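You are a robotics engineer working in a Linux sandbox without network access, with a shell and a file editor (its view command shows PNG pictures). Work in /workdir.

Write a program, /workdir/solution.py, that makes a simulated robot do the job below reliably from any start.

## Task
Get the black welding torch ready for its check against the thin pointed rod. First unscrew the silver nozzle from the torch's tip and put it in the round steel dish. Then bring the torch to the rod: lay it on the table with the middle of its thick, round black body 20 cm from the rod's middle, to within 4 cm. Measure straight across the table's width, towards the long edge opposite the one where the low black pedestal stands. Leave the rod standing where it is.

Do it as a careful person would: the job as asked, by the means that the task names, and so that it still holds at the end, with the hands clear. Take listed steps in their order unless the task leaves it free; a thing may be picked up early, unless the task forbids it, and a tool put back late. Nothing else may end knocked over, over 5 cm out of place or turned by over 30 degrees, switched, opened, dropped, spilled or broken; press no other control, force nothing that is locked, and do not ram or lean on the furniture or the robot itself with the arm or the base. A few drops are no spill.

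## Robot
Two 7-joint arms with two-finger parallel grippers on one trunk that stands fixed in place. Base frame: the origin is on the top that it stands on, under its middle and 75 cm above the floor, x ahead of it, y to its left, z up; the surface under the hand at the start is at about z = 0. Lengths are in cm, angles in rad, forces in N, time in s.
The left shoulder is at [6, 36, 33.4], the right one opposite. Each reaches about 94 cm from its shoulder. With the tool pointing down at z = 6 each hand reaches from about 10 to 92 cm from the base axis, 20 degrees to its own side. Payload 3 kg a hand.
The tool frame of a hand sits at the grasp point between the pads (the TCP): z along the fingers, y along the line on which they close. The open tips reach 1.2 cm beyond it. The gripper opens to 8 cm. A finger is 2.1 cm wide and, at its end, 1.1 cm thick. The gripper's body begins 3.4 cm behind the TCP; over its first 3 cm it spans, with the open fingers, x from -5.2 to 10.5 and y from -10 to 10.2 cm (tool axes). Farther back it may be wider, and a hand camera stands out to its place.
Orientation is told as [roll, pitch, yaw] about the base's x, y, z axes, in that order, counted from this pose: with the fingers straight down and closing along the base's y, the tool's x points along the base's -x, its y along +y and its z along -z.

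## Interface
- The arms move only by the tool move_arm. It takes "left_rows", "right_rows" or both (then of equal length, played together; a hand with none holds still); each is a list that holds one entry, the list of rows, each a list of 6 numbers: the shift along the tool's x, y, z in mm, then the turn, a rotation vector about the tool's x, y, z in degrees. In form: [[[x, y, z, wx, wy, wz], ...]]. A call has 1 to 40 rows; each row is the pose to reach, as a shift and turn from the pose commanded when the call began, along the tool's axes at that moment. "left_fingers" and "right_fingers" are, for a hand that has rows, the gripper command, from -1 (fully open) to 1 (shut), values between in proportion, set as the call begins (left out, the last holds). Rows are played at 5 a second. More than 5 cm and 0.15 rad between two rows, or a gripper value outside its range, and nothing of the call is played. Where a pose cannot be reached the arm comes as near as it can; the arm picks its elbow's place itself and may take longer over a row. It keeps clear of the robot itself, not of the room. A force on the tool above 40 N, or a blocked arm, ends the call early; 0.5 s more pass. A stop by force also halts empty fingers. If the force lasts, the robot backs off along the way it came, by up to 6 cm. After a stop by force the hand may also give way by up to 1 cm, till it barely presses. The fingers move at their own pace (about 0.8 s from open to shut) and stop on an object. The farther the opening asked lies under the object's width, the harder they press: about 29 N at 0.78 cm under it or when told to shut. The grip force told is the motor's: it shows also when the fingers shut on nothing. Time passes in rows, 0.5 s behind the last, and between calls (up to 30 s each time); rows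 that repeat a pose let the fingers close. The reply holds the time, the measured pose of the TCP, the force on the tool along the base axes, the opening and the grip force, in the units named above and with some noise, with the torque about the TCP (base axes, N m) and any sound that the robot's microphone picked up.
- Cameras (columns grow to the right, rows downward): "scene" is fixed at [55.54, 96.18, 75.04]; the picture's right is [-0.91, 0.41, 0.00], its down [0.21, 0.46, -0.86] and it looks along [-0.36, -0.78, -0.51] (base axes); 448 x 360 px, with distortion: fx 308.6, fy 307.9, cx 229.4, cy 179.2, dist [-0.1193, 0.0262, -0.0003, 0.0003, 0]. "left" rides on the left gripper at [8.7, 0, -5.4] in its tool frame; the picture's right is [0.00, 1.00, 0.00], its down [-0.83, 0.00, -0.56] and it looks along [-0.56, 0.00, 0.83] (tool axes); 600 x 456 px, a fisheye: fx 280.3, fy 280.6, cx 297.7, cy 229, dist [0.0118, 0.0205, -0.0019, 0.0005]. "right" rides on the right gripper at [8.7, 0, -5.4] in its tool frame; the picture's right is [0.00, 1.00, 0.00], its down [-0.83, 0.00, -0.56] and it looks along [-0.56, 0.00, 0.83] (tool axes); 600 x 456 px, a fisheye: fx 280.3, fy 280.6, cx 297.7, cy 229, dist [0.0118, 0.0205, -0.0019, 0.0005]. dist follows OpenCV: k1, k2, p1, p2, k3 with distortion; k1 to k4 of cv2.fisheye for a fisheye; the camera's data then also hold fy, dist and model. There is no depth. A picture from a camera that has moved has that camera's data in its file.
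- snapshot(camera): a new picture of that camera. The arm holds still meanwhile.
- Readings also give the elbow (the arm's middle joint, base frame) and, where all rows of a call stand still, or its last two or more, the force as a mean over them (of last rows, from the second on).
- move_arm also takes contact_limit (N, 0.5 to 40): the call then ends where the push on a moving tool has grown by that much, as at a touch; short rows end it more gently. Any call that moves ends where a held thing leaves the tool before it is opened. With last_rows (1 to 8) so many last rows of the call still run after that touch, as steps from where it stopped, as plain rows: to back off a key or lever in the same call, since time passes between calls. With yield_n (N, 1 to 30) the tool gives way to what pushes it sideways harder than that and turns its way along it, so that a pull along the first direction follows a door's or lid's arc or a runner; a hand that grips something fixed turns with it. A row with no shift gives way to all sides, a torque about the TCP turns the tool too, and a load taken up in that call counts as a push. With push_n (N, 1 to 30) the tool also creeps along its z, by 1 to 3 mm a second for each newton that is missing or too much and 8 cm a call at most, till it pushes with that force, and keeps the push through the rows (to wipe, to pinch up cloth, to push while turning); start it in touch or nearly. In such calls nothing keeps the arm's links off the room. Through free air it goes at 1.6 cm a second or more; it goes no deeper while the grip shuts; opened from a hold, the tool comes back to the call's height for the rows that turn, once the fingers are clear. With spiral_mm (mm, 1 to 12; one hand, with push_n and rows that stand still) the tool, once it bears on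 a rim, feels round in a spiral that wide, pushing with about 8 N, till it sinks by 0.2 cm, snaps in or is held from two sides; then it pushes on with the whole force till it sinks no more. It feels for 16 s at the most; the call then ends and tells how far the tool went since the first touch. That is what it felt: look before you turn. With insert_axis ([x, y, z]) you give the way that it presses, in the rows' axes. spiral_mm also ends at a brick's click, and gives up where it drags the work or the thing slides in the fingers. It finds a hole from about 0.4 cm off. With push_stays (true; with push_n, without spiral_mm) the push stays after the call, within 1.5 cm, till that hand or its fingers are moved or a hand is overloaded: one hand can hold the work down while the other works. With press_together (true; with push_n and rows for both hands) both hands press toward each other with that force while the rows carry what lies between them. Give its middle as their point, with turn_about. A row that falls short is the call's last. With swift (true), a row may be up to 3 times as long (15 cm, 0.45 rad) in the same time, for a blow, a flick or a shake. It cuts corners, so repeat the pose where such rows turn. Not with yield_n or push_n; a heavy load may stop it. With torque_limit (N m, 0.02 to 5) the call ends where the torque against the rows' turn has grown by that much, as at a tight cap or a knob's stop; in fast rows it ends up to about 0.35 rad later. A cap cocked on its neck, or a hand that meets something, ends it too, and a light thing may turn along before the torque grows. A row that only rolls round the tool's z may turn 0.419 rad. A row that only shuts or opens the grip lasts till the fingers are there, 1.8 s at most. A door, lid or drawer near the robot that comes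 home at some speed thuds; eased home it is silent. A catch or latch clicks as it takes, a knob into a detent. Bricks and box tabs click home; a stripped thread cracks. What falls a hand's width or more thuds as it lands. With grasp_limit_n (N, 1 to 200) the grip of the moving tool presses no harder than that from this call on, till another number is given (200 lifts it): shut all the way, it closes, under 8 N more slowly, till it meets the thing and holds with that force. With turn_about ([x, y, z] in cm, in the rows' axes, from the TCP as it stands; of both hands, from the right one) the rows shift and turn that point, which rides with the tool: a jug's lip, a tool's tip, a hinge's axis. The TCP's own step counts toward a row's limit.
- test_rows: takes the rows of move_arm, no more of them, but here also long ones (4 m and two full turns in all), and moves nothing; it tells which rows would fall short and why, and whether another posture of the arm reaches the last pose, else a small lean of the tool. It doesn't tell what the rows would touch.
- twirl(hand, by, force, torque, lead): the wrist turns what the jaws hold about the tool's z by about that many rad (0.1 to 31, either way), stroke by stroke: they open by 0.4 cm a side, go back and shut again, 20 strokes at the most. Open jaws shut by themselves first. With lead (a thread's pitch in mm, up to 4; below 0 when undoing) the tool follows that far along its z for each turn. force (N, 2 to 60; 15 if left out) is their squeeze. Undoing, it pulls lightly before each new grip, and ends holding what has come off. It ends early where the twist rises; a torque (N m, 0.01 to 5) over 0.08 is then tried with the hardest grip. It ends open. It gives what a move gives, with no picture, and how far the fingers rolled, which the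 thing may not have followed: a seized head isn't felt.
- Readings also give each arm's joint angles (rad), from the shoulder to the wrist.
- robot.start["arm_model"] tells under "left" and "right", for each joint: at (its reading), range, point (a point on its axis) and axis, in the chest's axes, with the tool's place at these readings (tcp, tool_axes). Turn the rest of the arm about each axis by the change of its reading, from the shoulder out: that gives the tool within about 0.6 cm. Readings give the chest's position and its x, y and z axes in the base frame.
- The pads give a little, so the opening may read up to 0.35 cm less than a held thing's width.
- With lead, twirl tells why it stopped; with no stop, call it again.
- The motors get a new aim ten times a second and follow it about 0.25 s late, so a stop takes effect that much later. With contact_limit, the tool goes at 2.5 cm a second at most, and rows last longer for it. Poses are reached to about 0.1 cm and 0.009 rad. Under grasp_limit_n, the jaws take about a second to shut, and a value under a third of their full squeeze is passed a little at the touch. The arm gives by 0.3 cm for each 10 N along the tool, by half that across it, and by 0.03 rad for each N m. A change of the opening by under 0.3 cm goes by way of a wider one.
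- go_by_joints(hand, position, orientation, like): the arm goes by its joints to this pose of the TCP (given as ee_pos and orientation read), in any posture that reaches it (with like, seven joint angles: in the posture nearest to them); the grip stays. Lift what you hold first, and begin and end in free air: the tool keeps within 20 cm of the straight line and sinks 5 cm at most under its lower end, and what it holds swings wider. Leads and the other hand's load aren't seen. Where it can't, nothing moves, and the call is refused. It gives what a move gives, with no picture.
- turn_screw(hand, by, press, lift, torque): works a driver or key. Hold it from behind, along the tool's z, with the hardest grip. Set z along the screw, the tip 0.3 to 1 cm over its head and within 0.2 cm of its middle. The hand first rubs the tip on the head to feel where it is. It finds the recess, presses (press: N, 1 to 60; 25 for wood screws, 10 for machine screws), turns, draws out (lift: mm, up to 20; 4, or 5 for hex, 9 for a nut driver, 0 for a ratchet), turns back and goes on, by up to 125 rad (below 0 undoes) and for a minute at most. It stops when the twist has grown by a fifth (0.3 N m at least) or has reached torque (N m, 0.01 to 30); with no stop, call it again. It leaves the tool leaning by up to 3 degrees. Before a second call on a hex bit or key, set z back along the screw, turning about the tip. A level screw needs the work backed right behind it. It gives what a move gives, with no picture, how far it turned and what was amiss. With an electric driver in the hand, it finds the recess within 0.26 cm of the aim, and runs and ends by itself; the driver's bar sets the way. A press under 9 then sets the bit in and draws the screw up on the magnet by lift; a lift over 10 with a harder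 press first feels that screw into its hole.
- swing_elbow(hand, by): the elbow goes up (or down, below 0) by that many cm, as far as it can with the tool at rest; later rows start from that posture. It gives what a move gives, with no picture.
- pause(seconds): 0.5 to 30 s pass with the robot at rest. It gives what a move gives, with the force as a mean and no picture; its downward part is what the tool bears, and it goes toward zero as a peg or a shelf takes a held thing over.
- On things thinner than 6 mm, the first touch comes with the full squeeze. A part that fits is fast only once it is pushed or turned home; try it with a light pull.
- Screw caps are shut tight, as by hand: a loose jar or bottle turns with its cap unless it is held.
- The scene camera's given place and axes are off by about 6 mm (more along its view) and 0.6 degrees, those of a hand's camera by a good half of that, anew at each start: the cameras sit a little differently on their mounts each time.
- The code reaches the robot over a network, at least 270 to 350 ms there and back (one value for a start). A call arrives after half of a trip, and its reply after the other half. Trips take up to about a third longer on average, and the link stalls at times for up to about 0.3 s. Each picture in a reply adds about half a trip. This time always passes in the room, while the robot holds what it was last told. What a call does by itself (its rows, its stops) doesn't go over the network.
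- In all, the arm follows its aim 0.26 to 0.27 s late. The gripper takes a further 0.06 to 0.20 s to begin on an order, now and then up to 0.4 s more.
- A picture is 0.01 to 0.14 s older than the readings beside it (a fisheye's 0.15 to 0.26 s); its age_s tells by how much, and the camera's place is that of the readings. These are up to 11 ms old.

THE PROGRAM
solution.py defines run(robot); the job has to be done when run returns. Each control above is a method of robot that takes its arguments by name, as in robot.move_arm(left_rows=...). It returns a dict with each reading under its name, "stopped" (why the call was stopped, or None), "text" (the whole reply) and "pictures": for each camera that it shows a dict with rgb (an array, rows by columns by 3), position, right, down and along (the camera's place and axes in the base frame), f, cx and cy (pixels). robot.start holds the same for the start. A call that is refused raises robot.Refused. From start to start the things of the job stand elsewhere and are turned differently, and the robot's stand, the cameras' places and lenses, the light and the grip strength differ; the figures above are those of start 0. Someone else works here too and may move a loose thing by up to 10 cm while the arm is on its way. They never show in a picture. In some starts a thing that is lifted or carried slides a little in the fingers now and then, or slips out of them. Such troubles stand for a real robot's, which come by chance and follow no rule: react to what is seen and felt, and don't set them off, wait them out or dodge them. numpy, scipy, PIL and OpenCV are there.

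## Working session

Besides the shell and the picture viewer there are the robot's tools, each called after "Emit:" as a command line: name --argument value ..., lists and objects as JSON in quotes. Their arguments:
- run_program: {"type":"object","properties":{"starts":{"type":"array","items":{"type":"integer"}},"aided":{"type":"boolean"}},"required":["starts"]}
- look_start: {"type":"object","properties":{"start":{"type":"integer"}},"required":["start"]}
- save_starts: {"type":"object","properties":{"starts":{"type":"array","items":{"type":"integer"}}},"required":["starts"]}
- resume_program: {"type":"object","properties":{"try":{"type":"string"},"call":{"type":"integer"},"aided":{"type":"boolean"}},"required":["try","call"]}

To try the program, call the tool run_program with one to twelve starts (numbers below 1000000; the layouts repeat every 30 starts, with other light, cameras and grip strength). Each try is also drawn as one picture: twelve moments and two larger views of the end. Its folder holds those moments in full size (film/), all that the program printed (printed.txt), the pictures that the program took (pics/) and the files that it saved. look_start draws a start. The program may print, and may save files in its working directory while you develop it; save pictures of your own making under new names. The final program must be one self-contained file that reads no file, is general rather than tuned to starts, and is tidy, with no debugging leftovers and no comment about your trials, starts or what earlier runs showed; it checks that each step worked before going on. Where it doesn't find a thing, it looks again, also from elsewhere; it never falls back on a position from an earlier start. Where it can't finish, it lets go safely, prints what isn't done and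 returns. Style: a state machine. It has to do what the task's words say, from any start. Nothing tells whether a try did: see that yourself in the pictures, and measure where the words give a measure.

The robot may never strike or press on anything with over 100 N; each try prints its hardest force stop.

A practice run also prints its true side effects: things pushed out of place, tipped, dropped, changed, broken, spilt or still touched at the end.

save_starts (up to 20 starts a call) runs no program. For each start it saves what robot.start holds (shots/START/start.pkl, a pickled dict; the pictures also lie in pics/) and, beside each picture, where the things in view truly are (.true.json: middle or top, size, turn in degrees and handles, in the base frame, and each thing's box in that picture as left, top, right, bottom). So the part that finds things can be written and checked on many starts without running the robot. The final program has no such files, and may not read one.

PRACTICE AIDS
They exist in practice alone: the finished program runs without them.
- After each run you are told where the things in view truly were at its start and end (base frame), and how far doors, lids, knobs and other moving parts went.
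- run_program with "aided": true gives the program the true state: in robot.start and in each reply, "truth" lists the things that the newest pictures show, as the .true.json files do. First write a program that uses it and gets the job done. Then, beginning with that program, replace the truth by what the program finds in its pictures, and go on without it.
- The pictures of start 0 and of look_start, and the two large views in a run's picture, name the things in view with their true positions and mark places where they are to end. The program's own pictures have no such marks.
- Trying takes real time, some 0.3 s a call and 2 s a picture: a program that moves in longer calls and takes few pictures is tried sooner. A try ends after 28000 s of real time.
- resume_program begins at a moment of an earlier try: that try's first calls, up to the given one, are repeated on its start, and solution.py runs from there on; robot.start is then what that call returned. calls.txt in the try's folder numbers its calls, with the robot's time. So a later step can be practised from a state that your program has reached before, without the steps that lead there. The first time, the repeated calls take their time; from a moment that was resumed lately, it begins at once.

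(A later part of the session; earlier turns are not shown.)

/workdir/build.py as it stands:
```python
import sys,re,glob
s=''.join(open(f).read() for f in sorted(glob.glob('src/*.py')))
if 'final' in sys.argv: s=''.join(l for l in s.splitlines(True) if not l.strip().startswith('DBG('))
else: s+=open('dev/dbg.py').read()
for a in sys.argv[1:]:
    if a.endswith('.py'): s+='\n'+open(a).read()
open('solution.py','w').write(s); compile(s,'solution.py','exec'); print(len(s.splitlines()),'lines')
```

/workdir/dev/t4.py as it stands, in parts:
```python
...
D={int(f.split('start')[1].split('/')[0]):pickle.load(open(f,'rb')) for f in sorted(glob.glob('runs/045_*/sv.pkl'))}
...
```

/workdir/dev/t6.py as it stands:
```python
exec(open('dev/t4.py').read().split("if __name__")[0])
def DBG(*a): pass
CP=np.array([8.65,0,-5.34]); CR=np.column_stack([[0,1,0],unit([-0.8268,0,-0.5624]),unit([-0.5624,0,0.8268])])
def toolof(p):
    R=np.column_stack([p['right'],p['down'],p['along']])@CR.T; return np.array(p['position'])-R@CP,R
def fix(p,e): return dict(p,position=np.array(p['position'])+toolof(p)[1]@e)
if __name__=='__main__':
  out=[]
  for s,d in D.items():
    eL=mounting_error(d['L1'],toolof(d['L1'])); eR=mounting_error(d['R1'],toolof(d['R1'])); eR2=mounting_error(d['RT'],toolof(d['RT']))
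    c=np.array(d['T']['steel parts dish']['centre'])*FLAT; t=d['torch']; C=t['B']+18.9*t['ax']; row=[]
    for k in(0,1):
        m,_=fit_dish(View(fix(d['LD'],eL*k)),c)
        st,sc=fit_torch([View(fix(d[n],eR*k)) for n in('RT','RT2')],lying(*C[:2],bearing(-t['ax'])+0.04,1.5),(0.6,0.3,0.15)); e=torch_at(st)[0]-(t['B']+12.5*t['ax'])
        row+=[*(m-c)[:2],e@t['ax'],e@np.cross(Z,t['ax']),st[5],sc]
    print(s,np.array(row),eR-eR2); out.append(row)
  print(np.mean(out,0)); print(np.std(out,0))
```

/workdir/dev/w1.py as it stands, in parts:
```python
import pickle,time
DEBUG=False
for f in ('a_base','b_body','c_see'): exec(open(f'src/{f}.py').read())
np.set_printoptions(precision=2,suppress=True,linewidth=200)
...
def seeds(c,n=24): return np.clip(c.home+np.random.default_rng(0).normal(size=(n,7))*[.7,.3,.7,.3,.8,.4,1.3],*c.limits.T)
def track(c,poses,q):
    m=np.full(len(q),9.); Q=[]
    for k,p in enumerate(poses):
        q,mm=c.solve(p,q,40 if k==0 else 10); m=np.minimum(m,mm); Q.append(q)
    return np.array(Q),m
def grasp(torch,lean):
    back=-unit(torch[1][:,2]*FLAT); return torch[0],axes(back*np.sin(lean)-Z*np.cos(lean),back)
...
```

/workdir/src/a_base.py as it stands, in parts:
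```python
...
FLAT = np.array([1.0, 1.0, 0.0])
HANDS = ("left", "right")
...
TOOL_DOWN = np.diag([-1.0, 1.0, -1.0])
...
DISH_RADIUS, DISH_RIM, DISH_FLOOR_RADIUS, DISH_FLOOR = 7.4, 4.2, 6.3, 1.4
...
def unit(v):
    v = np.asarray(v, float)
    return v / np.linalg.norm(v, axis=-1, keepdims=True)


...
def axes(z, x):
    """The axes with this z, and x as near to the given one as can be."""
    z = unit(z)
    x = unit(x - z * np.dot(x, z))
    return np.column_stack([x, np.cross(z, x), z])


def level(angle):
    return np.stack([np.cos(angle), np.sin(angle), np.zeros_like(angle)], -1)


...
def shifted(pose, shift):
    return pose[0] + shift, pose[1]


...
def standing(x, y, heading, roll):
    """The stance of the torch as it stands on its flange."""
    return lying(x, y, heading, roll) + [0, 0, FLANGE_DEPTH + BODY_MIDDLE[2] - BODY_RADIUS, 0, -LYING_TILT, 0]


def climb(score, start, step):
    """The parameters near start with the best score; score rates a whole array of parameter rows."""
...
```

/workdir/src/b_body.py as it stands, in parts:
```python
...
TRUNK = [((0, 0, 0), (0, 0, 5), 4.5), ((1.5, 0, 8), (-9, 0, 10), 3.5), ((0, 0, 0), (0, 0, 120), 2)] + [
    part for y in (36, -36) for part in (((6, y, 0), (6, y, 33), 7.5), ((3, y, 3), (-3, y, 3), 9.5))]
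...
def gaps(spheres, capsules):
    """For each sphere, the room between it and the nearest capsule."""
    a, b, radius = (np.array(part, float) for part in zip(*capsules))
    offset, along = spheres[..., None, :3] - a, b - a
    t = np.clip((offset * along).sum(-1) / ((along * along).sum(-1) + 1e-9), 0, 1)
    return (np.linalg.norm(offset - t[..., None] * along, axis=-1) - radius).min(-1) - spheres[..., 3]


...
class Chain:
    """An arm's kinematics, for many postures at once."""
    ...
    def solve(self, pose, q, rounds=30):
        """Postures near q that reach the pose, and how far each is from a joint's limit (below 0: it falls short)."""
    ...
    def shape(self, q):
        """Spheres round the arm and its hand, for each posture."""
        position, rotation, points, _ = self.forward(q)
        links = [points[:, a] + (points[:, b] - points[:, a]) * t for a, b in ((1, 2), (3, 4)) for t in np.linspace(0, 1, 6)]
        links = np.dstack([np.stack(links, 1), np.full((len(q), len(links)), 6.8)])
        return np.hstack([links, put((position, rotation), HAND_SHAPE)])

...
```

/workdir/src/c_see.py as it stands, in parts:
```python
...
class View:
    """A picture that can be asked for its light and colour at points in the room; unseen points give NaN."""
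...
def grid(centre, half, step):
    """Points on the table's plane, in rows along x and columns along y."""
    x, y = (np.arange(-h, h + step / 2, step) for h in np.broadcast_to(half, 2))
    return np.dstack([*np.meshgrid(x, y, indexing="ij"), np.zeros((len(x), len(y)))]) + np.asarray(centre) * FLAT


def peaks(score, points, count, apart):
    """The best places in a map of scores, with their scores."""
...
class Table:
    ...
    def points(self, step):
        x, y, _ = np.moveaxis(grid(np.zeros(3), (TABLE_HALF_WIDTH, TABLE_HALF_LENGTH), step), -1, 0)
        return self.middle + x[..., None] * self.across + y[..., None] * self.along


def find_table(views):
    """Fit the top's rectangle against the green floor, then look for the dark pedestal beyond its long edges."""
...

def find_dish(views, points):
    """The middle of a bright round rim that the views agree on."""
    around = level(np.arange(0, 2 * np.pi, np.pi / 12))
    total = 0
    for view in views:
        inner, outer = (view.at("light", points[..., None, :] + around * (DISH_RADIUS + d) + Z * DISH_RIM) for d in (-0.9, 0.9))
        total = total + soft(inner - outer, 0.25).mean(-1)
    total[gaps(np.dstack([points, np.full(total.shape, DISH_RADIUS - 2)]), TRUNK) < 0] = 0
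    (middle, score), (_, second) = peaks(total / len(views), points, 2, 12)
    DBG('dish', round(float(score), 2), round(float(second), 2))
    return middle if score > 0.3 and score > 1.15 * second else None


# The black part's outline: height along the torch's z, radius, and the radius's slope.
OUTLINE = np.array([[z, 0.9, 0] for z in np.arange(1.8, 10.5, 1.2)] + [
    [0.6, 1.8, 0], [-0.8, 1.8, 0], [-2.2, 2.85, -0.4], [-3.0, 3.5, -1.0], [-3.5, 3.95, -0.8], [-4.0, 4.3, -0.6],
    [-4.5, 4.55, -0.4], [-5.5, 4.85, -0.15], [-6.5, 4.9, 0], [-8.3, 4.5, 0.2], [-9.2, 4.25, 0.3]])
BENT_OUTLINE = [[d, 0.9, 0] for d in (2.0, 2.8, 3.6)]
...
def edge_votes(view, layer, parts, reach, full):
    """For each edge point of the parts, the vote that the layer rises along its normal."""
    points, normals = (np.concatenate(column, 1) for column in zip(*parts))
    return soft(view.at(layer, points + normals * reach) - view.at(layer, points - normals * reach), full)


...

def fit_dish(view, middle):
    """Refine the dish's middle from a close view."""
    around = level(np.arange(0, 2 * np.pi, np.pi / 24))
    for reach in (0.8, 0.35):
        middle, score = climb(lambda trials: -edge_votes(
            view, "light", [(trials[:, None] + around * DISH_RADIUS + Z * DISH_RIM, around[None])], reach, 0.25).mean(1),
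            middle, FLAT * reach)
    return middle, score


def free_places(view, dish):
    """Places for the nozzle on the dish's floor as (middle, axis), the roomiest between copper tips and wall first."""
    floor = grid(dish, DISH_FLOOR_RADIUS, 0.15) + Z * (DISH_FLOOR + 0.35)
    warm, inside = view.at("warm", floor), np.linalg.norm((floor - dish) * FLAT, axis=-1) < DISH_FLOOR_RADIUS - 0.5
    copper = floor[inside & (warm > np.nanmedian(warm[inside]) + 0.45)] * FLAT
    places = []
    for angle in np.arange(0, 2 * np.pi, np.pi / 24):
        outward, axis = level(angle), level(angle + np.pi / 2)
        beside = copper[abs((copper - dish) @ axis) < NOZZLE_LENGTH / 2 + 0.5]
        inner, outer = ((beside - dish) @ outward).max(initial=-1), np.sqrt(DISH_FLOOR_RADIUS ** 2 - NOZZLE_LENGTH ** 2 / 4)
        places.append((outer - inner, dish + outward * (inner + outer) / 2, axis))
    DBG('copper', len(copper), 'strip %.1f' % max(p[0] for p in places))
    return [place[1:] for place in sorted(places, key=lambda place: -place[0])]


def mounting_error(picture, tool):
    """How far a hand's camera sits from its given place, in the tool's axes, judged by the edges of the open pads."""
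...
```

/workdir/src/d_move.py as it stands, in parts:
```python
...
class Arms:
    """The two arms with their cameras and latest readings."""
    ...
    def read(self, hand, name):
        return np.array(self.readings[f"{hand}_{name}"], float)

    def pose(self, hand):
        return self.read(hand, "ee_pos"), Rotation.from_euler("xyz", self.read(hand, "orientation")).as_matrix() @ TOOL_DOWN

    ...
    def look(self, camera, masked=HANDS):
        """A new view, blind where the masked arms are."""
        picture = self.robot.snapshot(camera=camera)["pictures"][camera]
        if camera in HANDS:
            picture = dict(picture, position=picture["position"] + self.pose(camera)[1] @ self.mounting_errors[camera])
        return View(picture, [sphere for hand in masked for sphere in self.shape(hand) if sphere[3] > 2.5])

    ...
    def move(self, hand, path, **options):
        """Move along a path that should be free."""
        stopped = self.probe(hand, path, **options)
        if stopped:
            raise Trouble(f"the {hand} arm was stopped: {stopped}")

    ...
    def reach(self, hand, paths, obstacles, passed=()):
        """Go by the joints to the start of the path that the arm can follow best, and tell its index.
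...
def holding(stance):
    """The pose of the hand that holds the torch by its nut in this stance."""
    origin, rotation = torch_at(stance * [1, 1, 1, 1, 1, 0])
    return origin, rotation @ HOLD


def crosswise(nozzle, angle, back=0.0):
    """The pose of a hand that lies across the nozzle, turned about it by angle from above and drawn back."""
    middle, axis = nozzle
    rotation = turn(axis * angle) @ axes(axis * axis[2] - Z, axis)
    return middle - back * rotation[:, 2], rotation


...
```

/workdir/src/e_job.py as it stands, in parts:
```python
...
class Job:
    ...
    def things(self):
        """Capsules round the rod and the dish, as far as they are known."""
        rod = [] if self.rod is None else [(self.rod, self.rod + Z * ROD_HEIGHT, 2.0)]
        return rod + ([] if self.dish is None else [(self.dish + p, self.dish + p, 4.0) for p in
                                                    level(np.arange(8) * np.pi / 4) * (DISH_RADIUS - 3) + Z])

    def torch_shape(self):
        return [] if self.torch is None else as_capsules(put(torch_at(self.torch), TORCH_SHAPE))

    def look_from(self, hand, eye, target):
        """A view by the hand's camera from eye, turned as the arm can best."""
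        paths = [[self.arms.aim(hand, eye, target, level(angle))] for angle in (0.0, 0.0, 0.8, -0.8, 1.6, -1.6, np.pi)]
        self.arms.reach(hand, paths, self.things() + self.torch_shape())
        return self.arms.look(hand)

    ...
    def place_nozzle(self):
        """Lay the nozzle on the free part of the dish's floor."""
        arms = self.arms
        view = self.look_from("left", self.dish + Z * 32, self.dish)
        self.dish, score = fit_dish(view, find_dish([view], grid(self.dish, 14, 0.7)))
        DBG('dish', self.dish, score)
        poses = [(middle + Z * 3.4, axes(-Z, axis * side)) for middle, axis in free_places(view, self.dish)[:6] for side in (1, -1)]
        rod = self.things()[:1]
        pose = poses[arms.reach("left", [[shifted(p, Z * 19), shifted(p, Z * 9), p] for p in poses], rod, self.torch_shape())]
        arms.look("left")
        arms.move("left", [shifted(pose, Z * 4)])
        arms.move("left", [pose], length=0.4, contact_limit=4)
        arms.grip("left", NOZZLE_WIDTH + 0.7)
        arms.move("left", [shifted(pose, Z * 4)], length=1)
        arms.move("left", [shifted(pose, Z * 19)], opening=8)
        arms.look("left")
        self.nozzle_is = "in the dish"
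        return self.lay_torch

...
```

View /workdir/v/a.png

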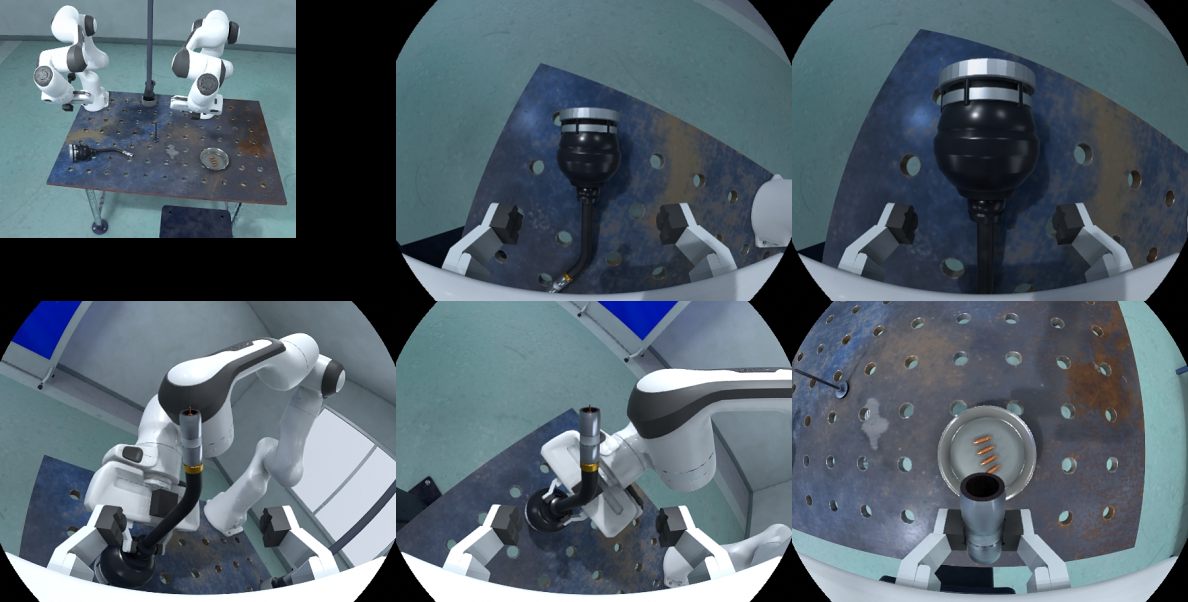

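```bash
cd /workdir; python3 - <<'E'
s=open('src/c_see.py').read()
a=s.index('def find_dish('); b=s.index("# The black part's outline")
s=s[:a]+'''def find_dish(views, points):
    """The middle of a bright round rim that the views agree on."""
    around = level(np.arange(0, 2 * np.pi, np.pi / 18))

    def score(middles, reach):
        rim = [(middles[:, None] + around * DISH_RADIUS + Z * DISH_RIM, -around[None])]
        return np.mean([edge_votes(view, "light", rim, reach, 0.25).mean(1) for view in views], 0)

    spots = points.reshape(-1, 3)
    spots = spots[gaps(np.column_stack([spots, np.full(len(spots), DISH_RADIUS - 2)]), TRUNK) > 0]
    fits = [climb(lambda trials: score(trials, 0.4), spot, FLAT * 0.5) for spot, _ in peaks(score(spots, 0.9), spots, 3, 8)]
    (_, second), (middle, best) = sorted(fits, key=lambda fit: fit[1])[-2:]
    DBG('dish', middle, best, second)
    return middle if best > 0.35 and best > 1.3 * second else None


'''+s[b:]
a=s.index('def fit_dish('); b=s.index("def free_places")
s=s[:a]+s[b:]
open('src/c_see.py','w').write(s)
s=open('src/e_job.py').read()
s=s.replace('''        view = self.look_from("left", self.dish + Z * 32, self.dish)
        self.dish, score = fit_dish(view, find_dish([view], grid(self.dish, 14, 0.7)))
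        DBG('dish', self.dish, score)
''','''        above = [[(self.dish + Z * 24, axes(-Z, level(angle)))] for angle in np.arange(8) * np.pi / 4]
        arms.reach("left", above, self.things() + self.torch_shape())
        view = arms.look("left")
        self.dish = find_dish([view], grid(self.dish, 14, 0.7))
''')
open('src/e_job.py','w').write(s)
E
cat > dev/t7.py <<'E'
exec(open('dev/t6.py').read().split("\nif __name__")[0])
def DBG(*a):
    if a[0]!='mount': print(*[round(float(x), 2) if isinstance(x, (float, np.floating)) else x for x in a],end='; ')
def mkview(d,k,e):
    C={h:Chain(d['arm_model'][h],np.array([0,0,33.4])) for h in HANDS}
    sp=np.vstack([C[h].shape(np.array([d[k+'_q'][h]]))[0] for h in HANDS])
    return View(d[k] if k[0]=='S' else fix(d[k],e[k[0]]),sp[sp[:,3]>2.5])
for s,d in D.items():
    e={k:mounting_error(d[k+'1'],toolof(d[k+'1'])) for k in 'LR'}; V=[mkview(d,k,e) for k in('L1','R1','S1','L2','R2')]
    tb=find_table(V); c=np.array(d['T']['steel parts dish']['centre'])*FLAT
    m=find_dish(V,tb.points(0.7)); m2=find_dish([mkview(d,'LD',e)],grid(c+[4,5,0],14,0.7)); print(s,m is not None and m-c,m2 is not None and m2-c)
E
python3 dev/t7.py; python3 build.py
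```

```text
table 0.55 1527.0 0.0; dish [20.61 23.3   0.  ] 0.53 0.22; dish [20.74 23.3   0.  ] 0.81 0.37; 60 [-0.19  0.1   0.  ] [-0.06  0.1   0.  ]
table 0.64 1371.0 0.0; dish [28.54 25.75  0.  ] 0.74 0.2; dish [28.5 25.8  0. ] 0.93 0.18; 64 [-0.06 -0.15  0.  ] [-0.1 -0.1  0. ]
table 0.65 1582.0 0.0; dish [60.41  2.35  0.  ] 0.69 0.2; dish [60.12  2.34  0.  ] 0.77 0.33; 69 [ 0.21 -0.05  0.  ] [-0.08 -0.06  0.  ]
table 0.64 1358.0 0.0; dish [56.06 31.82  0.  ] 0.71 0.19; dish [55.85 31.77  0.  ] 0.91 0.26; 72 [0.06 0.02 0.  ] [-0.15 -0.03  0.  ]
table 0.75 1410.0 0.0; dish [53.89 32.99  0.  ] 0.71 0.17; dish [53.93 33.28  0.  ] 0.89 0.25; 73 [-0.11 -0.31  0.  ] [-0.07 -0.02  0.  ]
table 0.68 1075.0 0.0; dish [28.55 28.57  0.  ] 0.81 0.2; dish [28.64 28.59  0.  ] 0.96 0.27; 76 [ 0.05 -0.13  0.  ] [ 0.14 -0.11  0.  ]
table 0.64 1587.0 0.0; dish [56.74 12.05  0.  ] 0.6 0.2; dish [56.73 11.81  0.  ] 0.85 0.27; 79 [0.04 0.15 0.  ] [ 0.03 -0.09  0.  ]
table 0.7 960.0 0.0; dish [43.79 23.52  0.  ] 0.59 0.17; dish [43.84 23.79  0.  ] 0.83 0.29; 82 [-0.01 -0.38  0.  ] [ 0.04 -0.11  0.  ]
table 0.61 1592.0 0.0; dish [55.9 44.4  0. ] 0.62 0.21; dish [55.87 44.75  0.  ] 0.9 0.28; 85 [-0.1 -0.5  0. ] [-0.13 -0.15  0.  ]
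table 0.71 999.0 0.0; dish [42.49 13.77  0.  ] 0.84 0.16; dish [42.35 14.01  0.  ] 0.87 0.29; 87 [-0.01 -0.43  0.  ] [-0.15 -0.19  0.  ]
table 0.75 1796.0 0.0; dish [59.16 38.46  0.  ] 0.68 0.19; dish [59.14 38.2   0.  ] 0.96 0.27; 88 [0.16 0.26 0.  ] [ 0.14 -0.    0.  ]
table 0.71 1879.0 0.0; dish [40.78 41.76  0.  ] 0.79 0.19; dish [40.49 41.95  0.  ] 0.91 0.28; 89 [ 0.28 -0.34  0.  ] [-0.01 -0.15  0.  ]
917 lines
```

Emit:
run_program --starts '[2,3,0]' --aided true

```text
start 2: the program ran to its end; ended at 205 s after 102 calls; force stops 0; side effects: torch is still touched; torch/cap is still touched; picture: runs/048_start2/film.png
truly, at the start (base frame, cm): welding torch middle [51.9, -26.4, 3.9], turned -19.0 degrees; gas nozzle middle [47.4, -10.9, 1.1], turned -19.0 degrees; steel parts dish middle [49.1, 41.7, 2.1], turned 82.0 degrees; welding table top top [30.0, 10.0, 0.0], turned -90.0 degrees; contact tip middle [51.6, 41.4, 1.7], turned 172.0 degrees; contact tip middle [49.9, 41.6, 1.7], turned 177.0 degrees; contact tip middle [48.2, 41.8, 1.7], turned -178.0 degrees; contact tip middle [46.5, 42.0, 1.7], turned -173.0 degrees
truly, at the end (base frame, cm): welding torch middle [55.5, -18.0, 15.0], turned -14.0 degrees; gas nozzle middle [59.3, -11.5, 42.3], turned 29.0 degrees; steel parts dish middle [49.1, 41.7, 2.1], turned 82.0 degrees; welding table top top [30.0, 10.0, 0.0], turned -90.0 degrees; thin pointed rod middle [33.1, -3.0, 6.9], turned -78.0 degrees
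15 -0.13] 1.87
      pull -1.4 [-0.   -0.    0.08] 1.9
      pull -0.5 [-0.01 -0.04 -0.15] 1.88
      pull 1.6 [-0.01  0.02  0.05] 1.87
      pull 0.2 [ 0.01  0.02 -0.14] 1.87
    stop 79 move_arm stopped in row 3 (left hand): the force on the tool changed by as much as was asked; the c
      pull -1.5 [ 0.03 -0.02  0.13] 1.87
      pull -0.7 [ 0.03  0.06 -0.05] 1.87
    stop 84 move_arm stopped in row 4 (left hand): the force on the tool changed by as much as was asked; the c
      pull 0.6 [ 0.01 -0.01  0.06] 1.88
      pull -1.0 [ 0.04 -0.08 -0.12] 1.87
    stop 89 move_arm stopped in row 4 (left hand): the force on the tool changed by as much as was asked; the c
      pull -0.8 [-0.03  0.03  0.13] 1.9
      pull -1.0 [-0.01 -0.03 -0.  ] 1.9
    off after 10
== place_nozzle call 96 t 202.8
    reach left 4 margin 0.51 room 13.2 [ 1.08 -0.55 -1.2   2.53 -0.64  0.94  0.35]
    REFUSED 97 go_by_joints it found no way there; nothing moved
    reach left 4 margin 0.51 room 13.2 [ 1.08 -0.55 -1.2   2.53 -0.64  0.94  0.36]
    REFUSED 98 go_by_joints it found no way there; nothing moved
    reach left 4 margin 0.52 room 13.4 [ 1.12 -0.6  -1.23  2.52 -0.7   0.97  0.39]
    REFUSED 99 go_by_joints it found no way there; nothing moved
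    reach left 3 margin 0.53 room 13.7 [ 1.17 -0.68 -1.27  2.51 -0.78  1.03 -0.33]
    REFUSED 100 go_by_joints it found no way there; nothing moved
    reach left 3 margin 0.53 room 13.9 [ 1.2  -0.73 -1.29  2.5  -0.83  1.07 -0.3 ]
    REFUSED 101 go_by_joints it found no way there; nothing moved
    reach left 3 margin 0.54 room 14.0 [ 1.21 -0.76 -1.29  2.5  -0.85  1.08 -0.28]
    REFUSED 102 go_by_joints it found no way there; nothing moved
    no way [0.56 0.56 0.56] [16.   16.35 18.27] [5.59 5.64 5.64]
  TROUBLE the left arm finds no free way
Traceback (most recent call last):
  File "solution.py", line 915, in run
    try: _run(_Spy(robot))
         ~~~~^^^^^^^^^^^^^
  File "solution.py", line 868, in run
    Job(robot).run()
    ~~~~~~~~~~~~~~^^
  File "solution.py", line 671, in run
    state = state()
  File "solution.py", line 906, in g
    try: return f(self, *a, **k)
                ~^^^^^^^^^^^^^^^
  File "solution.py", line 830, in place_nozzle
    arms.reach("left", above, self.things() + self.torch_shape())
    ~~~~~~~~~~^^^^^^^^^^^^^^^^^^^^^^^^^^^^^^^^^^^^^^^^^^^^^^^^^^^
  File "solution.py", line 591, in reach
    raise Trouble(f"the {hand} arm finds no free way")
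<run_path>.Trouble: the left arm finds no free way

start 3: the program ran to its end; ended at 204 s after 103 calls; force stops 0; side effects: torch is still touched; torch/cap is still touched; picture: runs/048_start3/film.png
truly, at the start (base frame, cm): welding torch middle [51.9, -26.4, 3.9], turned -19.0 degrees; gas nozzle middle [47.4, -10.9, 1.1], turned -19.0 degrees; steel parts dish middle [57.5, 9.4, 2.1], turned -112.0 degrees; welding table top top [30.0, 10.0, 0.0], turned -90.0 degrees; contact tip middle [59.9, 8.4, 1.7], turned -7.0 degrees; contact tip middle [58.3, 9.1, 1.7], turned -12.0 degrees; contact tip middle [56.8, 9.7, 1.7], turned -17.0 degrees; contact tip middle [55.2, 10.3, 1.7], turned -22.0 degrees; thin pointed rod middle [30.4, -13.8, 6.9], turned -78.0 degrees
truly, at the end (base frame, cm): welding torch middle [55.7, -18.1, 15.0], turned -14.0 degrees; gas nozzle middle [59.6, -11.6, 42.3], turned 31.0 degrees; steel parts dish middle [57.5, 9.4, 2.1], turned -112.0 degrees; welding table top top [30.0, 10.0, 0.0], turned -90.0 degrees; thin pointed rod middle [30.4, -13.8, 6.9], turned -78.0 degrees
-0.7 [ 0.02  0.04 -0.03] 1.88
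      pull -0.7 [ 0.06 -0.01  0.03] 1.86
      pull -0.4 [ 0.02  0.04 -0.05] 1.86
      pull 0.1 [0.   0.04 0.07] 1.9
      pull 2.0 [-0.   -0.01 -0.08] 1.9
    stop 80 move_arm stopped in row 4 (left hand): the force on the tool changed by as much as was asked; the c
      pull -0.1 [0.01 0.   0.06] 1.89
      pull -1.1 [ 0.03 -0.02 -0.14] 1.88
    stop 85 move_arm stopped in row 4 (left hand): the force on the tool changed by as much as was asked; the c
      pull -0.4 [0.03 0.   0.04] 1.9
      pull 0.2 [ 0.02  0.06 -0.21] 1.9
    stop 90 move_arm stopped in row 3 (left hand): the force on the tool changed by as much as was asked; the c
      pull -1.0 [ 0.03 -0.05 -0.02] 1.86
      pull -1.1 [-0.02 -0.02  0.  ] 1.86
    off after 10
== place_nozzle call 97 t 202.0
    reach left 4 margin 0.97 room 8.2 [ 0.77  0.21 -0.31  2.06  0.08  0.88  0.42]
    REFUSED 98 go_by_joints it found no way there; nothing moved
    reach left 5 margin 0.90 room 8.1 [ 0.91  0.22 -0.44  2.06  0.12  0.89  1.18]
    REFUSED 99 go_by_joints it found no way there; nothing moved
    reach left 4 margin 0.97 room 8.2 [ 0.66  0.2  -0.19  2.06  0.05  0.88  0.45]
    REFUSED 100 go_by_joints it found no way there; nothing moved
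    reach left 5 margin 0.91 room 8.1 [ 0.97  0.22 -0.51  2.06  0.14  0.89  1.17]
    REFUSED 101 go_by_joints it found no way there; nothing moved
    reach left 4 margin 0.97 room 8.1 [ 0.92  0.22 -0.46  2.06  0.12  0.89  0.39]
    REFUSED 102 go_by_joints it found no way there; nothing moved
    reach left 5 margin 0.96 room 7.9 [ 1.15  0.26 -0.7   2.06  0.21  0.9   1.12]
    REFUSED 103 go_by_joints it found no way there; nothing moved
    no way [1.01 1.01 1.02] [11.59 11.62 11.71] [8.33 8.36 8.36]
  TROUBLE the left arm finds no free way
Traceback (most recent call last):
  File "solution.py", line 915, in run
    try: _run(_Spy(robot))
         ~~~~^^^^^^^^^^^^^
  File "solution.py", line 868, in run
    Job(robot).run()
    ~~~~~~~~~~~~~~^^
  File "solution.py", line 671, in run
    state = state()
  File "solution.py", line 906, in g
    try: return f(self, *a, **k)
                ~^^^^^^^^^^^^^^^
  File "solution.py", line 830, in place_nozzle
    arms.reach("left", above, self.things() + self.torch_shape())
    ~~~~~~~~~~^^^^^^^^^^^^^^^^^^^^^^^^^^^^^^^^^^^^^^^^^^^^^^^^^^^
  File "solution.py", line 591, in reach
    raise Trouble(f"the {hand} arm finds no free way")
<run_path>.Trouble: the left arm finds no free way

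start 0: the program ran to its end; ended at 212 s after 100 calls; force stops 0; side effects: torch is still touched; torch/cap is still touched; picture: runs/048_start0/film.png
truly, at the start (base frame, cm): welding torch middle [48.3, -3.2, 3.9], turned 26.0 degrees; gas nozzle middle [34.1, 4.6, 1.1], turned 26.0 degrees; steel parts dish middle [20.8, 23.2, 2.1], turned 100.0 degrees; welding table top top [7.1, 7.1, 0.0], turned -45.0 degrees
truly, at the end (base frame, cm): welding torch middle [55.5, -16.4, 15.0], turned -14.0 degrees; gas nozzle middle [59.1, -9.7, 42.3], turned 26.0 degrees; steel parts dish middle [20.8, 23.2, 2.1], turned 100.0 degrees; welding table top top [7.1, 7.1, 0.0], turned -45.0 degrees; thin pointed rod middle [15.5, -5.9, 6.9], turned -33.0 degrees
.75, -16.57,  30.9 ]), array([ 0.65, -0.13,  0.74])) prior (array([ 56.79, -16.25,  31.31]), array([ 0.63, -0.16,  0.76])) 0.79
      pull -1.1 [-0.01  0.03  0.02] 1.85
== loosen call 38 t 80.9
      pull 3.1 [-0.05 -0.09 -0.11] 1.88
    stop 42 move_arm stopped in row 2 (left hand): the torque grew by the amount asked; the commanded pose is n
      pull -0.9 [-0.03  0.02  0.  ] 1.88
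== unscrew call 50 t 103.2
      pull 0.3 [ 0.02  0.01 -0.02] 1.86
      pull -2.1 [0.   0.01 0.25] 1.87
      pull -0.8 [ 0.   -0.02  0.06] 1.88
      pull -0.5 [-0.    0.05  0.11] 1.88
      pull -0.2 [ 0.04 -0.01 -0.04] 1.86
      pull 1.5 [-0.02 -0.07 -0.  ] 1.86
      pull -1.6 [ 0.03 -0.02  0.06] 1.88
      pull -1.5 [-0.   -0.02  0.08] 1.88
      pull 3.3 [ 0.    0.01 -0.12] 1.85
      pull 4.1 [0.02 0.13 0.08] 1.86
      pull -1.7 [ 0.01 -0.09  0.07] 1.88
      pull -2.1 [-0.04  0.12  0.1 ] 1.88
      pull -1.0 [ 0.02 -0.05 -0.02] 1.87
      pull 0.4 [ 0.01 -0.01  0.05] 1.87
      pull -0.7 [-0.   -0.03 -0.01] 1.87
      pull -1.2 [ 0.05 -0.    0.21] 1.87
    stop 83 move_arm stopped in row 3 (left hand): the force on the tool changed by as much as was asked; the c
      pull 1.4 [-0.03 -0.03  0.02] 1.87
      pull -0.7 [-0.   -0.05 -0.03] 1.86
    stop 88 move_arm stopped in row 4 (left hand): the force on the tool changed by as much as was asked; the c
      pull -0.3 [-0.05  0.03 -0.02] 1.88
      pull 0.1 [-0.01 -0.15  0.07] 1.88
    stop 93 move_arm stopped in row 4 (left hand): the force on the tool changed by as much as was asked; the c
      pull -0.5 [-0.02  0.01 -0.08] 1.87
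      pull -1.2 [ 0.   -0.    0.04] 1.87
    off after 10
== place_nozzle call 100 t 212.0
    no way [-0.21 -0.21 -0.19] [ 7.82  8.91 11.34] [-2.14 -2.14 -1.9 ]
  TROUBLE the left arm finds no free way
Traceback (most recent call last):
  File "solution.py", line 915, in run
    try: _run(_Spy(robot))
         ~~~~^^^^^^^^^^^^^
  File "solution.py", line 868, in run
    Job(robot).run()
    ~~~~~~~~~~~~~~^^
  File "solution.py", line 671, in run
    state = state()
  File "solution.py", line 906, in g
    try: return f(self, *a, **k)
                ~^^^^^^^^^^^^^^^
  File "solution.py", line 830, in place_nozzle
    arms.reach("left", above, self.things() + self.torch_shape())
    ~~~~~~~~~~^^^^^^^^^^^^^^^^^^^^^^^^^^^^^^^^^^^^^^^^^^^^^^^^^^^
  File "solution.py", line 591, in reach
    raise Trouble(f"the {hand} arm finds no free way")
<run_path>.Trouble: the left arm finds no free way
```

```bash
cd /workdir; tail -12 runs/048_start3/calls.txt | cut -c1-200; cat > dev/x1.py <<'E'
def run(robot):
    r=robot.pause(seconds=0.5); print({k:v for k,v in r.items() if k.startswith('left')})
    for pos,ori,like in (([57.5,9.4,24],[0,0,0],[0.77,0.21,-0.31,2.06,0.08,0.88,0.42]),([57.5,9.4,24],[0,0,0],None),([57.5,9.4,34],[0,0,0],None),([57.5,20,44],[0,0,0],None),([50,30,44],[0,-0.6,0],None),([59,0,44],r['left_orientation'],None)):
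        try:
            kw={} if like is None else dict(like=like)
            r2=robot.go_by_joints(hand='left',position=pos,orientation=ori,**kw); print('ok',pos,ori,r2['left_joint angles'],r2['clock']); break
        except robot.Refused as e: print(pos,ori,like,e)
E
python3 build.py dev/x1.py
```

```text
86 177.6 s move_arm
87 180.1 s move_arm
88 181.7 s move_arm
89 184.3 s move_arm
90 185.8 s move_arm
91 187.4 s move_arm
92 189.9 s move_arm
93 191.6 s move_arm
94 194.0 s move_arm
95 196.8 s move_arm
96 200.2 s move_arm
97 202.0 s move_arm
925 lines
```

Emit:
resume_program --try "048_start3" --call 97

```text
start 3: the program ran to its end; ended at 204 s after 2 calls; force stops 0; side effects: torch is still touched; picture: runs/049_start3/film.png
truly, at the start (base frame, cm): welding torch middle [51.9, -26.4, 3.9], turned -19.0 degrees; gas nozzle middle [47.4, -10.9, 1.1], turned -19.0 degrees; steel parts dish middle [57.5, 9.4, 2.1], turned -112.0 degrees; welding table top top [30.0, 10.0, 0.0], turned -90.0 degrees; contact tip middle [59.9, 8.4, 1.7], turned -7.0 degrees; contact tip middle [58.3, 9.1, 1.7], turned -12.0 degrees; contact tip middle [56.8, 9.7, 1.7], turned -17.0 degrees; contact tip middle [55.2, 10.3, 1.7], turned -22.0 degrees; thin pointed rod middle [30.4, -13.8, 6.9], turned -78.0 degrees
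truly, at the end (base frame, cm): welding torch middle [55.3, -15.5, 14.6], turned -28.0 degrees; gas nozzle middle [54.9, -4.6, 27.1], turned 139.0 degrees; steel parts dish middle [57.5, 9.4, 2.1], turned -112.0 degrees; welding table top top [30.0, 10.0, 0.0], turned -90.0 degrees; contact tip middle [58.3, 9.1, 1.7], turned -12.0 degrees; contact tip middle [59.9, 8.4, 1.7], turned -7.0 degrees; contact tip middle [56.8, 9.7, 1.7], turned -17.0 degrees; thin pointed rod middle [30.4, -13.8, 6.9], turned -78.0 degrees; contact tip middle [55.2, 10.3, 1.7], turned -22.0 degrees
{'left_ee_pos': [57.7, -8.99, 31.51], 'left_orientation': [1.38, 0.826, 2.901], 'left_force': [-3.6, -11.6, -22.4], 'left_mean force': [-2.94, -11.69, -22.71], 'left_moment': [0.04, -0.21, 0.01], 'left_gripper_width': 1.89, 'left_grip_force': 22.7, 'left_joint angles': [-0.054, 0.447, 0.616, 1.927, 1.576, 1.009, 1.55], 'left_elbow': [25.86, 32.22, 59.13]}
ok [57.5, 9.4, 24] [0, 0, 0] [0.326, 0.531, 0.161, 1.614, 0.571, 1.447, 1.539] 203.4
```

```bash
cd /workdir; cat > dev/x1.py <<'E'
def run(robot):
    a=Arms(robot); n=unit([0.66,-0.14,0.74]); noz=np.array([57,-18,31.]),n
    P=crosswise(noz,np.radians(-45),10); P=shifted(P,n*8)
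    def go(h,p,like=None):
        kw={} if like is None else dict(like=like)
        try:
            a.readings=robot.go_by_joints(hand=h,position=list(map(float,p[0])),orientation=Rotation.from_matrix(p[1]@TOOL_DOWN).as_euler('xyz').tolist(),**kw); print('ok',h,p[0],a.read(h,'joint angles'),a.readings['clock'],a.readings['stopped']); return True
        except robot.Refused as e: print('no',h,p[0],like,e)
    go('right',(np.array([45,-45,40.]),TOOL_DOWN))
    for k in range(2):
      for pos,like in (([57.5,9.4,24],[0.77,0.21,-0.31,2.06,0.08,0.88,0.42]),([57.5,9.4,24],None),([49,41.7,24],[1.08,-0.55,-1.2,2.53,-0.64,0.94,0.35]),([49,41.7,24],None)):
        if np.linalg.norm(a.pose('left')[0]-P[0])>1:
            if not go('left',P,[-0.05,0.4,0.6,1.7,1.4,1.0,1.5]): a.move('left',[shifted(a.pose('left'),Z*15),P])
        go('left',(np.array(pos),TOOL_DOWN),like)
      if k==0:
        a.move('left',[(np.array([50,30,40.]),TOOL_DOWN)])
        H=holding(standing(52,-17,1.5,1.43)); a.move('right',[shifted(H,Z*20),shifted(H,Z*1)]); print(a.read('right','joint angles'))
E
python3 build.py dev/x1.py
```

```text
935 lines
```

Emit:
run_program --starts '[3]' --aided true

```text
start 3: the program ran to its end; ended at 65 s after 19 calls; force stops 0; side effects: none; picture: runs/050_start3/film.png
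truly, at the start (base frame, cm): welding torch middle [51.9, -26.4, 3.9], turned -19.0 degrees; gas nozzle middle [47.4, -10.9, 1.1], turned -19.0 degrees; steel parts dish middle [57.5, 9.4, 2.1], turned -112.0 degrees; welding table top top [30.0, 10.0, 0.0], turned -90.0 degrees; contact tip middle [59.9, 8.4, 1.7], turned -7.0 degrees; contact tip middle [58.3, 9.1, 1.7], turned -12.0 degrees; contact tip middle [56.8, 9.7, 1.7], turned -17.0 degrees; contact tip middle [55.2, 10.3, 1.7], turned -22.0 degrees; thin pointed rod middle [30.4, -13.8, 6.9], turned -78.0 degrees
truly, at the end (base frame, cm): welding torch middle [51.9, -26.4, 3.9], turned -19.0 degrees; gas nozzle middle [47.4, -10.9, 1.1], turned -19.0 degrees; steel parts dish middle [57.5, 9.4, 2.1], turned -112.0 degrees; welding table top top [30.0, 10.0, 0.0], turned -90.0 degrees; thin pointed rod middle [30.4, -13.8, 6.9], turned -78.0 degrees; contact tip middle [59.9, 8.4, 1.7], turned -7.0 degrees; contact tip middle [58.3, 9.1, 1.7], turned -12.0 degrees; contact tip middle [56.8, 9.7, 1.7], turned -17.0 degrees; contact tip middle [55.2, 10.3, 1.7], turned -22.0 degrees
    mount [ 0.6   0.22 -0.32] 0.6
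    mount [ 0.4  -0.04  0.06] 0.62
ok right [ 45. -45.  40.] [-0.27 -0.5   0.04  2.39  0.02  1.25 -0.24] 1.5 None
ok left [ 58.63 -11.12  41.68] [0.55 0.16 0.22 1.91 1.45 0.32 2.05] 4.6 None
ok left [57.5  9.4 24. ] [ 0.74  0.21 -0.27  2.06  0.07  0.89  0.42] 7.8 None
ok left [ 58.63 -11.12  41.68] [0.63 0.16 0.13 1.91 1.46 0.33 2.06] 11.1 None
ok left [57.5  9.4 24. ] [ 0.35  0.2   0.13  2.06 -0.04  0.88  0.5 ] 14.2 None
ok left [ 58.63 -11.12  41.68] [0.53 0.16 0.24 1.91 1.44 0.31 2.06] 17.3 None
ok left [49.  41.7 24. ] [ 1.06 -0.53 -1.19  2.53 -0.62  0.93  0.33] 21.1 None
ok left [ 58.63 -11.12  41.68] [0.61 0.16 0.15 1.91 1.44 0.33 2.06] 24.9 None
ok left [49.  41.7 24. ] [ 0.32 -0.23 -0.46  2.56 -0.14  0.79 -0.03] 28.7 None
[ 0.51  0.28 -0.38  2.41  1.53  1.07 -2.59]
ok left [ 58.63 -11.12  41.68] [0.57 0.16 0.19 1.91 1.45 0.32 2.06] 40.1 None
ok left [57.5  9.4 24. ] [ 0.71  0.2  -0.24  2.07  0.06  0.88  0.43] 43.3 None
ok left [ 58.63 -11.12  41.68] [0.61 0.16 0.14 1.91 1.46 0.33 2.05] 46.5 None
ok left [57.5  9.4 24. ] [ 0.41  0.2   0.07  2.06 -0.02  0.88  0.48] 49.8 None
ok left [ 58.63 -11.12  41.68] [0.51 0.16 0.26 1.91 1.43 0.32 2.07] 52.9 None
ok left [49.  41.7 24. ] [ 1.05 -0.52 -1.18  2.53 -0.62  0.92  0.33] 56.7 None
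ok left [ 58.63 -11.12  41.68] [0.61 0.16 0.15 1.91 1.46 0.33 2.05] 60.5 None
ok left [49.  41.7 24. ] [ 0.33 -0.23 -0.47  2.56 -0.14  0.79 -0.03] 64.3 None
```

```bash
cd /workdir; cat > dev/w2.py <<'E'
exec(open('dev/w1.py').read().split("def grasp")[0].replace('DEBUG=False','def DBG(*a): pass'))
c=C['left']
for d in ((20.8,23.2),(24,20),(18,22),(28.5,28.7),(22,34),(60,2),(64,-5),(59,45)):
    d=np.array([*d,0.]); inward=unit((np.array([6,36,0])-d)); print(d)
    for lean in (0,0.2,0.4,0.6):
        row=[]
        for z in (3.4,8,12,16,20,24):
            zt=inward*np.sin(lean)-Z*np.cos(lean)
            ms=[c.solve((d+Z*3.4-zt*(z-3.4),axes(zt,level(a))),seeds(c,12),50)[1].max() for a in np.arange(4)*np.pi/2]
            row.append('%5.2f/%5.2f'%(np.sort(ms)[-1],np.sort(ms)[1]))
        print('  lean',lean,*row)
E
python3 dev/w2.py
```

```text
[20.8 23.2  0. ]
  lean 0  0.22/ 0.09  0.03/-0.48 -0.71/-1.00 -0.60/-0.84 -0.36/-0.42 -0.18/-0.22
  lean 0.2  0.17/ 0.01 -0.06/-0.07 -0.05/-0.06  0.01/ 0.00  0.07/ 0.05  0.14/ 0.12
  lean 0.4  0.12/ 0.11  0.13/ 0.11  0.16/ 0.14  0.21/ 0.19  0.28/ 0.26  0.36/ 0.33
  lean 0.6  0.24/ 0.22  0.29/ 0.26  0.34/ 0.31  0.41/ 0.37  0.48/ 0.45  0.56/ 0.54
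[24. 20.  0.]
  lean 0  0.34/ 0.20 -0.05/-0.05 -0.14/-0.15 -0.13/-0.15 -0.06/-0.08  0.03/ 0.01
  lean 0.2  0.13/ 0.13  0.11/ 0.10  0.12/ 0.11  0.15/ 0.13  0.20/ 0.18  0.26/ 0.24
  lean 0.4  0.24/ 0.23  0.26/ 0.24  0.30/ 0.27  0.35/ 0.32  0.41/ 0.39  0.48/ 0.46
  lean 0.6  0.37/ 0.35  0.42/ 0.38  0.47/ 0.44  0.54/ 0.51  0.59/ 0.57  0.68/ 0.64
[18. 22.  0.]
  lean 0  0.18/ 0.09  0.03/-0.78 -0.43/-0.56 -0.83/-0.83 -0.48/-0.56 -0.25/-0.29
  lean 0.2  0.20/-0.04 -0.14/-0.15 -0.13/-0.14 -0.05/-0.07  0.03/ 0.02  0.10/ 0.09
  lean 0.4  0.08/ 0.08  0.09/ 0.08  0.12/ 0.11  0.18/ 0.16  0.24/ 0.22  0.32/ 0.30
  lean 0.6  0.21/ 0.19  0.25/ 0.22  0.30/ 0.27  0.37/ 0.34  0.45/ 0.41  0.53/ 0.50
[28.5 28.7  0. ]
  lean 0  0.29/ 0.17 -0.08/-0.08 -0.16/-0.18 -0.15/-0.17 -0.07/-0.10  0.03/ 0.01
  lean 0.2  0.12/ 0.12  0.10/ 0.09  0.11/ 0.10  0.12/ 0.12  0.17/ 0.16  0.24/ 0.22
  lean 0.4  0.22/ 0.19  0.23/ 0.22  0.27/ 0.25  0.31/ 0.31  0.38/ 0.37  0.45/ 0.45
  lean 0.6  0.34/ 0.31  0.38/ 0.36  0.43/ 0.41  0.50/ 0.44  0.58/ 0.52  0.67/ 0.62
[22. 34.  0.]
  lean 0  0.07/ 0.03  0.07/-0.81 -0.71/-0.90 -0.64/-0.76 -0.56/-0.61 -0.31/-0.36
  lean 0.2 -0.19/-0.20 -0.34/-0.36 -0.31/-0.34 -0.20/-0.22 -0.06/-0.08  0.04/ 0.01
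  lean 0.4  0.01/-0.08  0.02/ 0.00  0.05/ 0.03  0.10/ 0.08  0.17/ 0.14  0.25/ 0.22
  lean 0.6  0.13/ 0.09  0.17/ 0.08  0.22/ 0.17  0.28/ 0.24  0.36/ 0.32  0.44/ 0.41
[60.  2.  0.]
  lean 0  1.01/ 1.00  1.10/ 1.10  1.17/ 1.16  1.18/ 1.17  1.20/ 1.19  1.22/ 1.22
  lean 0.2  0.93/ 0.93  0.99/ 0.99  1.04/ 1.04  1.07/ 1.07  1.10/ 1.10  1.11/ 1.09
  lean 0.4  0.81/ 0.81  0.83/ 0.83  0.82/ 0.82  0.80/ 0.80  0.73/ 0.73 -0.02/-0.02
  lean 0.6  0.63/ 0.63  0.53/ 0.53 -0.04/-0.04 -0.10/-0.11 -0.17/-0.18 -0.25/-0.26
[64. -5.  0.]
  lean 0  0.82/ 0.82  0.91/ 0.91  0.98/ 0.98  1.04/ 1.04  1.10/ 1.09  1.14/ 1.14
  lean 0.2  0.70/ 0.70  0.75/ 0.75  0.77/ 0.77  0.78/ 0.78  0.76/ 0.76  0.54/ 0.54
  lean 0.4  0.44/ 0.44 -0.03/-0.03 -0.07/-0.07 -0.12/-0.12 -0.17/-0.18 -0.23/-0.25
  lean 0.6 -0.12/-0.12 -0.17/-0.19 -0.24/-0.25 -0.31/-0.33 -0.38/-0.38 -0.45/-0.46
[59. 45.  0.]
  lean 0  0.87/ 0.86  0.84/ 0.82  0.84/ 0.81  0.85/ 0.79  0.85/ 0.80  0.86/ 0.82
  lean 0.2  0.99/ 0.97  1.00/ 0.98  1.02/ 1.00  1.06/ 0.98  1.11/ 1.01  1.17/ 1.04
  lean 0.4  1.07/ 0.94  1.12/ 0.97  1.15/ 0.98  1.17/ 0.98  1.17/ 0.97  1.16/ 0.96
  lean 0.6  0.96/ 0.86  0.97/ 0.84  0.95/ 0.83  0.93/ 0.81  0.87/ 0.80  0.77/ 0.74
```

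```bash
cd /workdir; cat >> src/d_move.py <<'E'


def from_above(point, axis, height):
    """The pose of the left hand, its x along axis, so high over a point; near its own foot it has to lean."""
    away = (point - LEFT_FOOT) * FLAT
    lean = np.clip((33 - np.linalg.norm(away)) / 22, 0, 0.65) * min(1, 0.25 + height / 11)
    down = -Z * np.cos(lean) - unit(away) * np.sin(lean)
    return point - down * height, axes(down, axis)
E
sed -i 's/^TRUNK = .*/LEFT_FOOT = np.array([6.0, 36.0, 0.0])\n&/' src/b_body.py
cat > dev/w2.py <<'E'
exec(open('dev/w1.py').read().split("def grasp")[0].replace('DEBUG=False','def DBG(*a): pass').replace("'c_see')","'c_see','d_move')"))
c=C['left']
for d in ((20.8,23.2),(24,20),(18,22),(14,20),(28.5,28.7),(22,34),(24,44),(32,30)):
    d=np.array([*d,0.]); row=[]
    for a in np.arange(6)*np.pi/6:
        best=-9
        for s1 in(1,-1):
            for s2 in(1,-1):
                p=d+3.6*s1*level(a+np.pi/2)+Z*3.4
                Q,m=track(c,[from_above(p,level(a)*s2,h) for h in(18,12,8,4,2,0)],seeds(c,8))
                room=np.min([c.room(q,TRUNK) for q in Q],0); best=max(best,np.minimum(m,room/10).max())
        row.append(best)
    print(d,np.array(row),max(c.solve(from_above(d,level(a),24),seeds(c,8),50)[1].max() for a in range(4)))
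E
python3 dev/w2.py
```

```text
[20.8 23.2  0. ] [-0.12  0.04  0.07  0.06  0.02 -0.2 ] 0.5570789273716232
[24. 20.  0.] [ 0.05  0.14  0.16  0.15  0.12 -0.02] 0.5251786812549666
[18. 22.  0.] [-0.02  0.05  0.04  0.02 -0.03 -0.37] 0.5681948193165782
[14. 20.  0.] [ 0.03  0.03  0.02 -0.01 -0.11  0.  ] 0.5718884327901308
[28.5 28.7  0. ] [-0.03  0.05  0.08  0.15  0.14  0.11] 0.4633116748108863
[22. 34.  0.] [-0.23 -0.12 -0.39 -0.08 -0.04 -0.12] 0.5010923646014729
[24. 44.  0.] [0.03 0.01 0.05 0.06 0.06 0.06] 0.6260366859930022
[32. 30.  0.] [0.14 0.13 0.11 0.19 0.2  0.17] 0.3906443751311035
```

```bash
cd /workdir; python3 - <<'E'
s=open('src/d_move.py').read()
s=s[:s.index('def from_above')]+'''def from_above(point, axis, height, tilt=0.0):
    """The pose of the left hand so high over a point, its x along axis or tilted up from that.

    Near its own foot the arm has to lean outward, the more the higher it is.
    """
    away = (point - LEFT_FOOT) * FLAT
    lean = np.clip((33 - np.linalg.norm(away)) / 22, 0, 0.65) * min(1, 0.2 + height / 11)
    down = unit(axis * np.tan(tilt) - unit(away) * np.tan(lean) - Z)
    return point - down * height, axes(down, axis)
'''
open('src/d_move.py','w').write(s)
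s=open('dev/w2.py').read()
s=s.replace("            for s2 in(1,-1):","            for s2,tilt in [(a,b) for a in(1,-1) for b in(0,0.3,0.55)]:").replace("level(a)*s2,h)","level(a)*s2,h,tilt)").replace("+Z*3.4","+Z*(3.4+0.9*tilt)").replace('seeds(c,8))\n','seeds(c,10))\n')
open('dev/w2.py','w').write(s)
E
python3 dev/w2.py
```

```text
[20.8 23.2  0. ] [0.17 0.13 0.12 0.17 0.27 0.16] 0.5570789273716228
[24. 20.  0.] [0.28 0.24 0.24 0.29 0.29 0.28] 0.5251786812549661
[18. 22.  0.] [0.13 0.09 0.12 0.15 0.14 0.14] 0.5681948193165782
[14. 20.  0.] [0.15 0.06 0.14 0.16 0.12 0.12] 0.5718884327901308
[28.5 28.7  0. ] [0.28 0.27 0.22 0.23 0.27 0.27] 0.4633116748108854
[22. 34.  0.] [0.07 0.1  0.07 0.02 0.15 0.07] 0.5010923646014738
[24. 44.  0.] [0.25 0.19 0.2  0.16 0.14 0.14] 0.6260366859930022
[32. 30.  0.] [0.36 0.36 0.31 0.29 0.34 0.35] 0.3906443751311035
```

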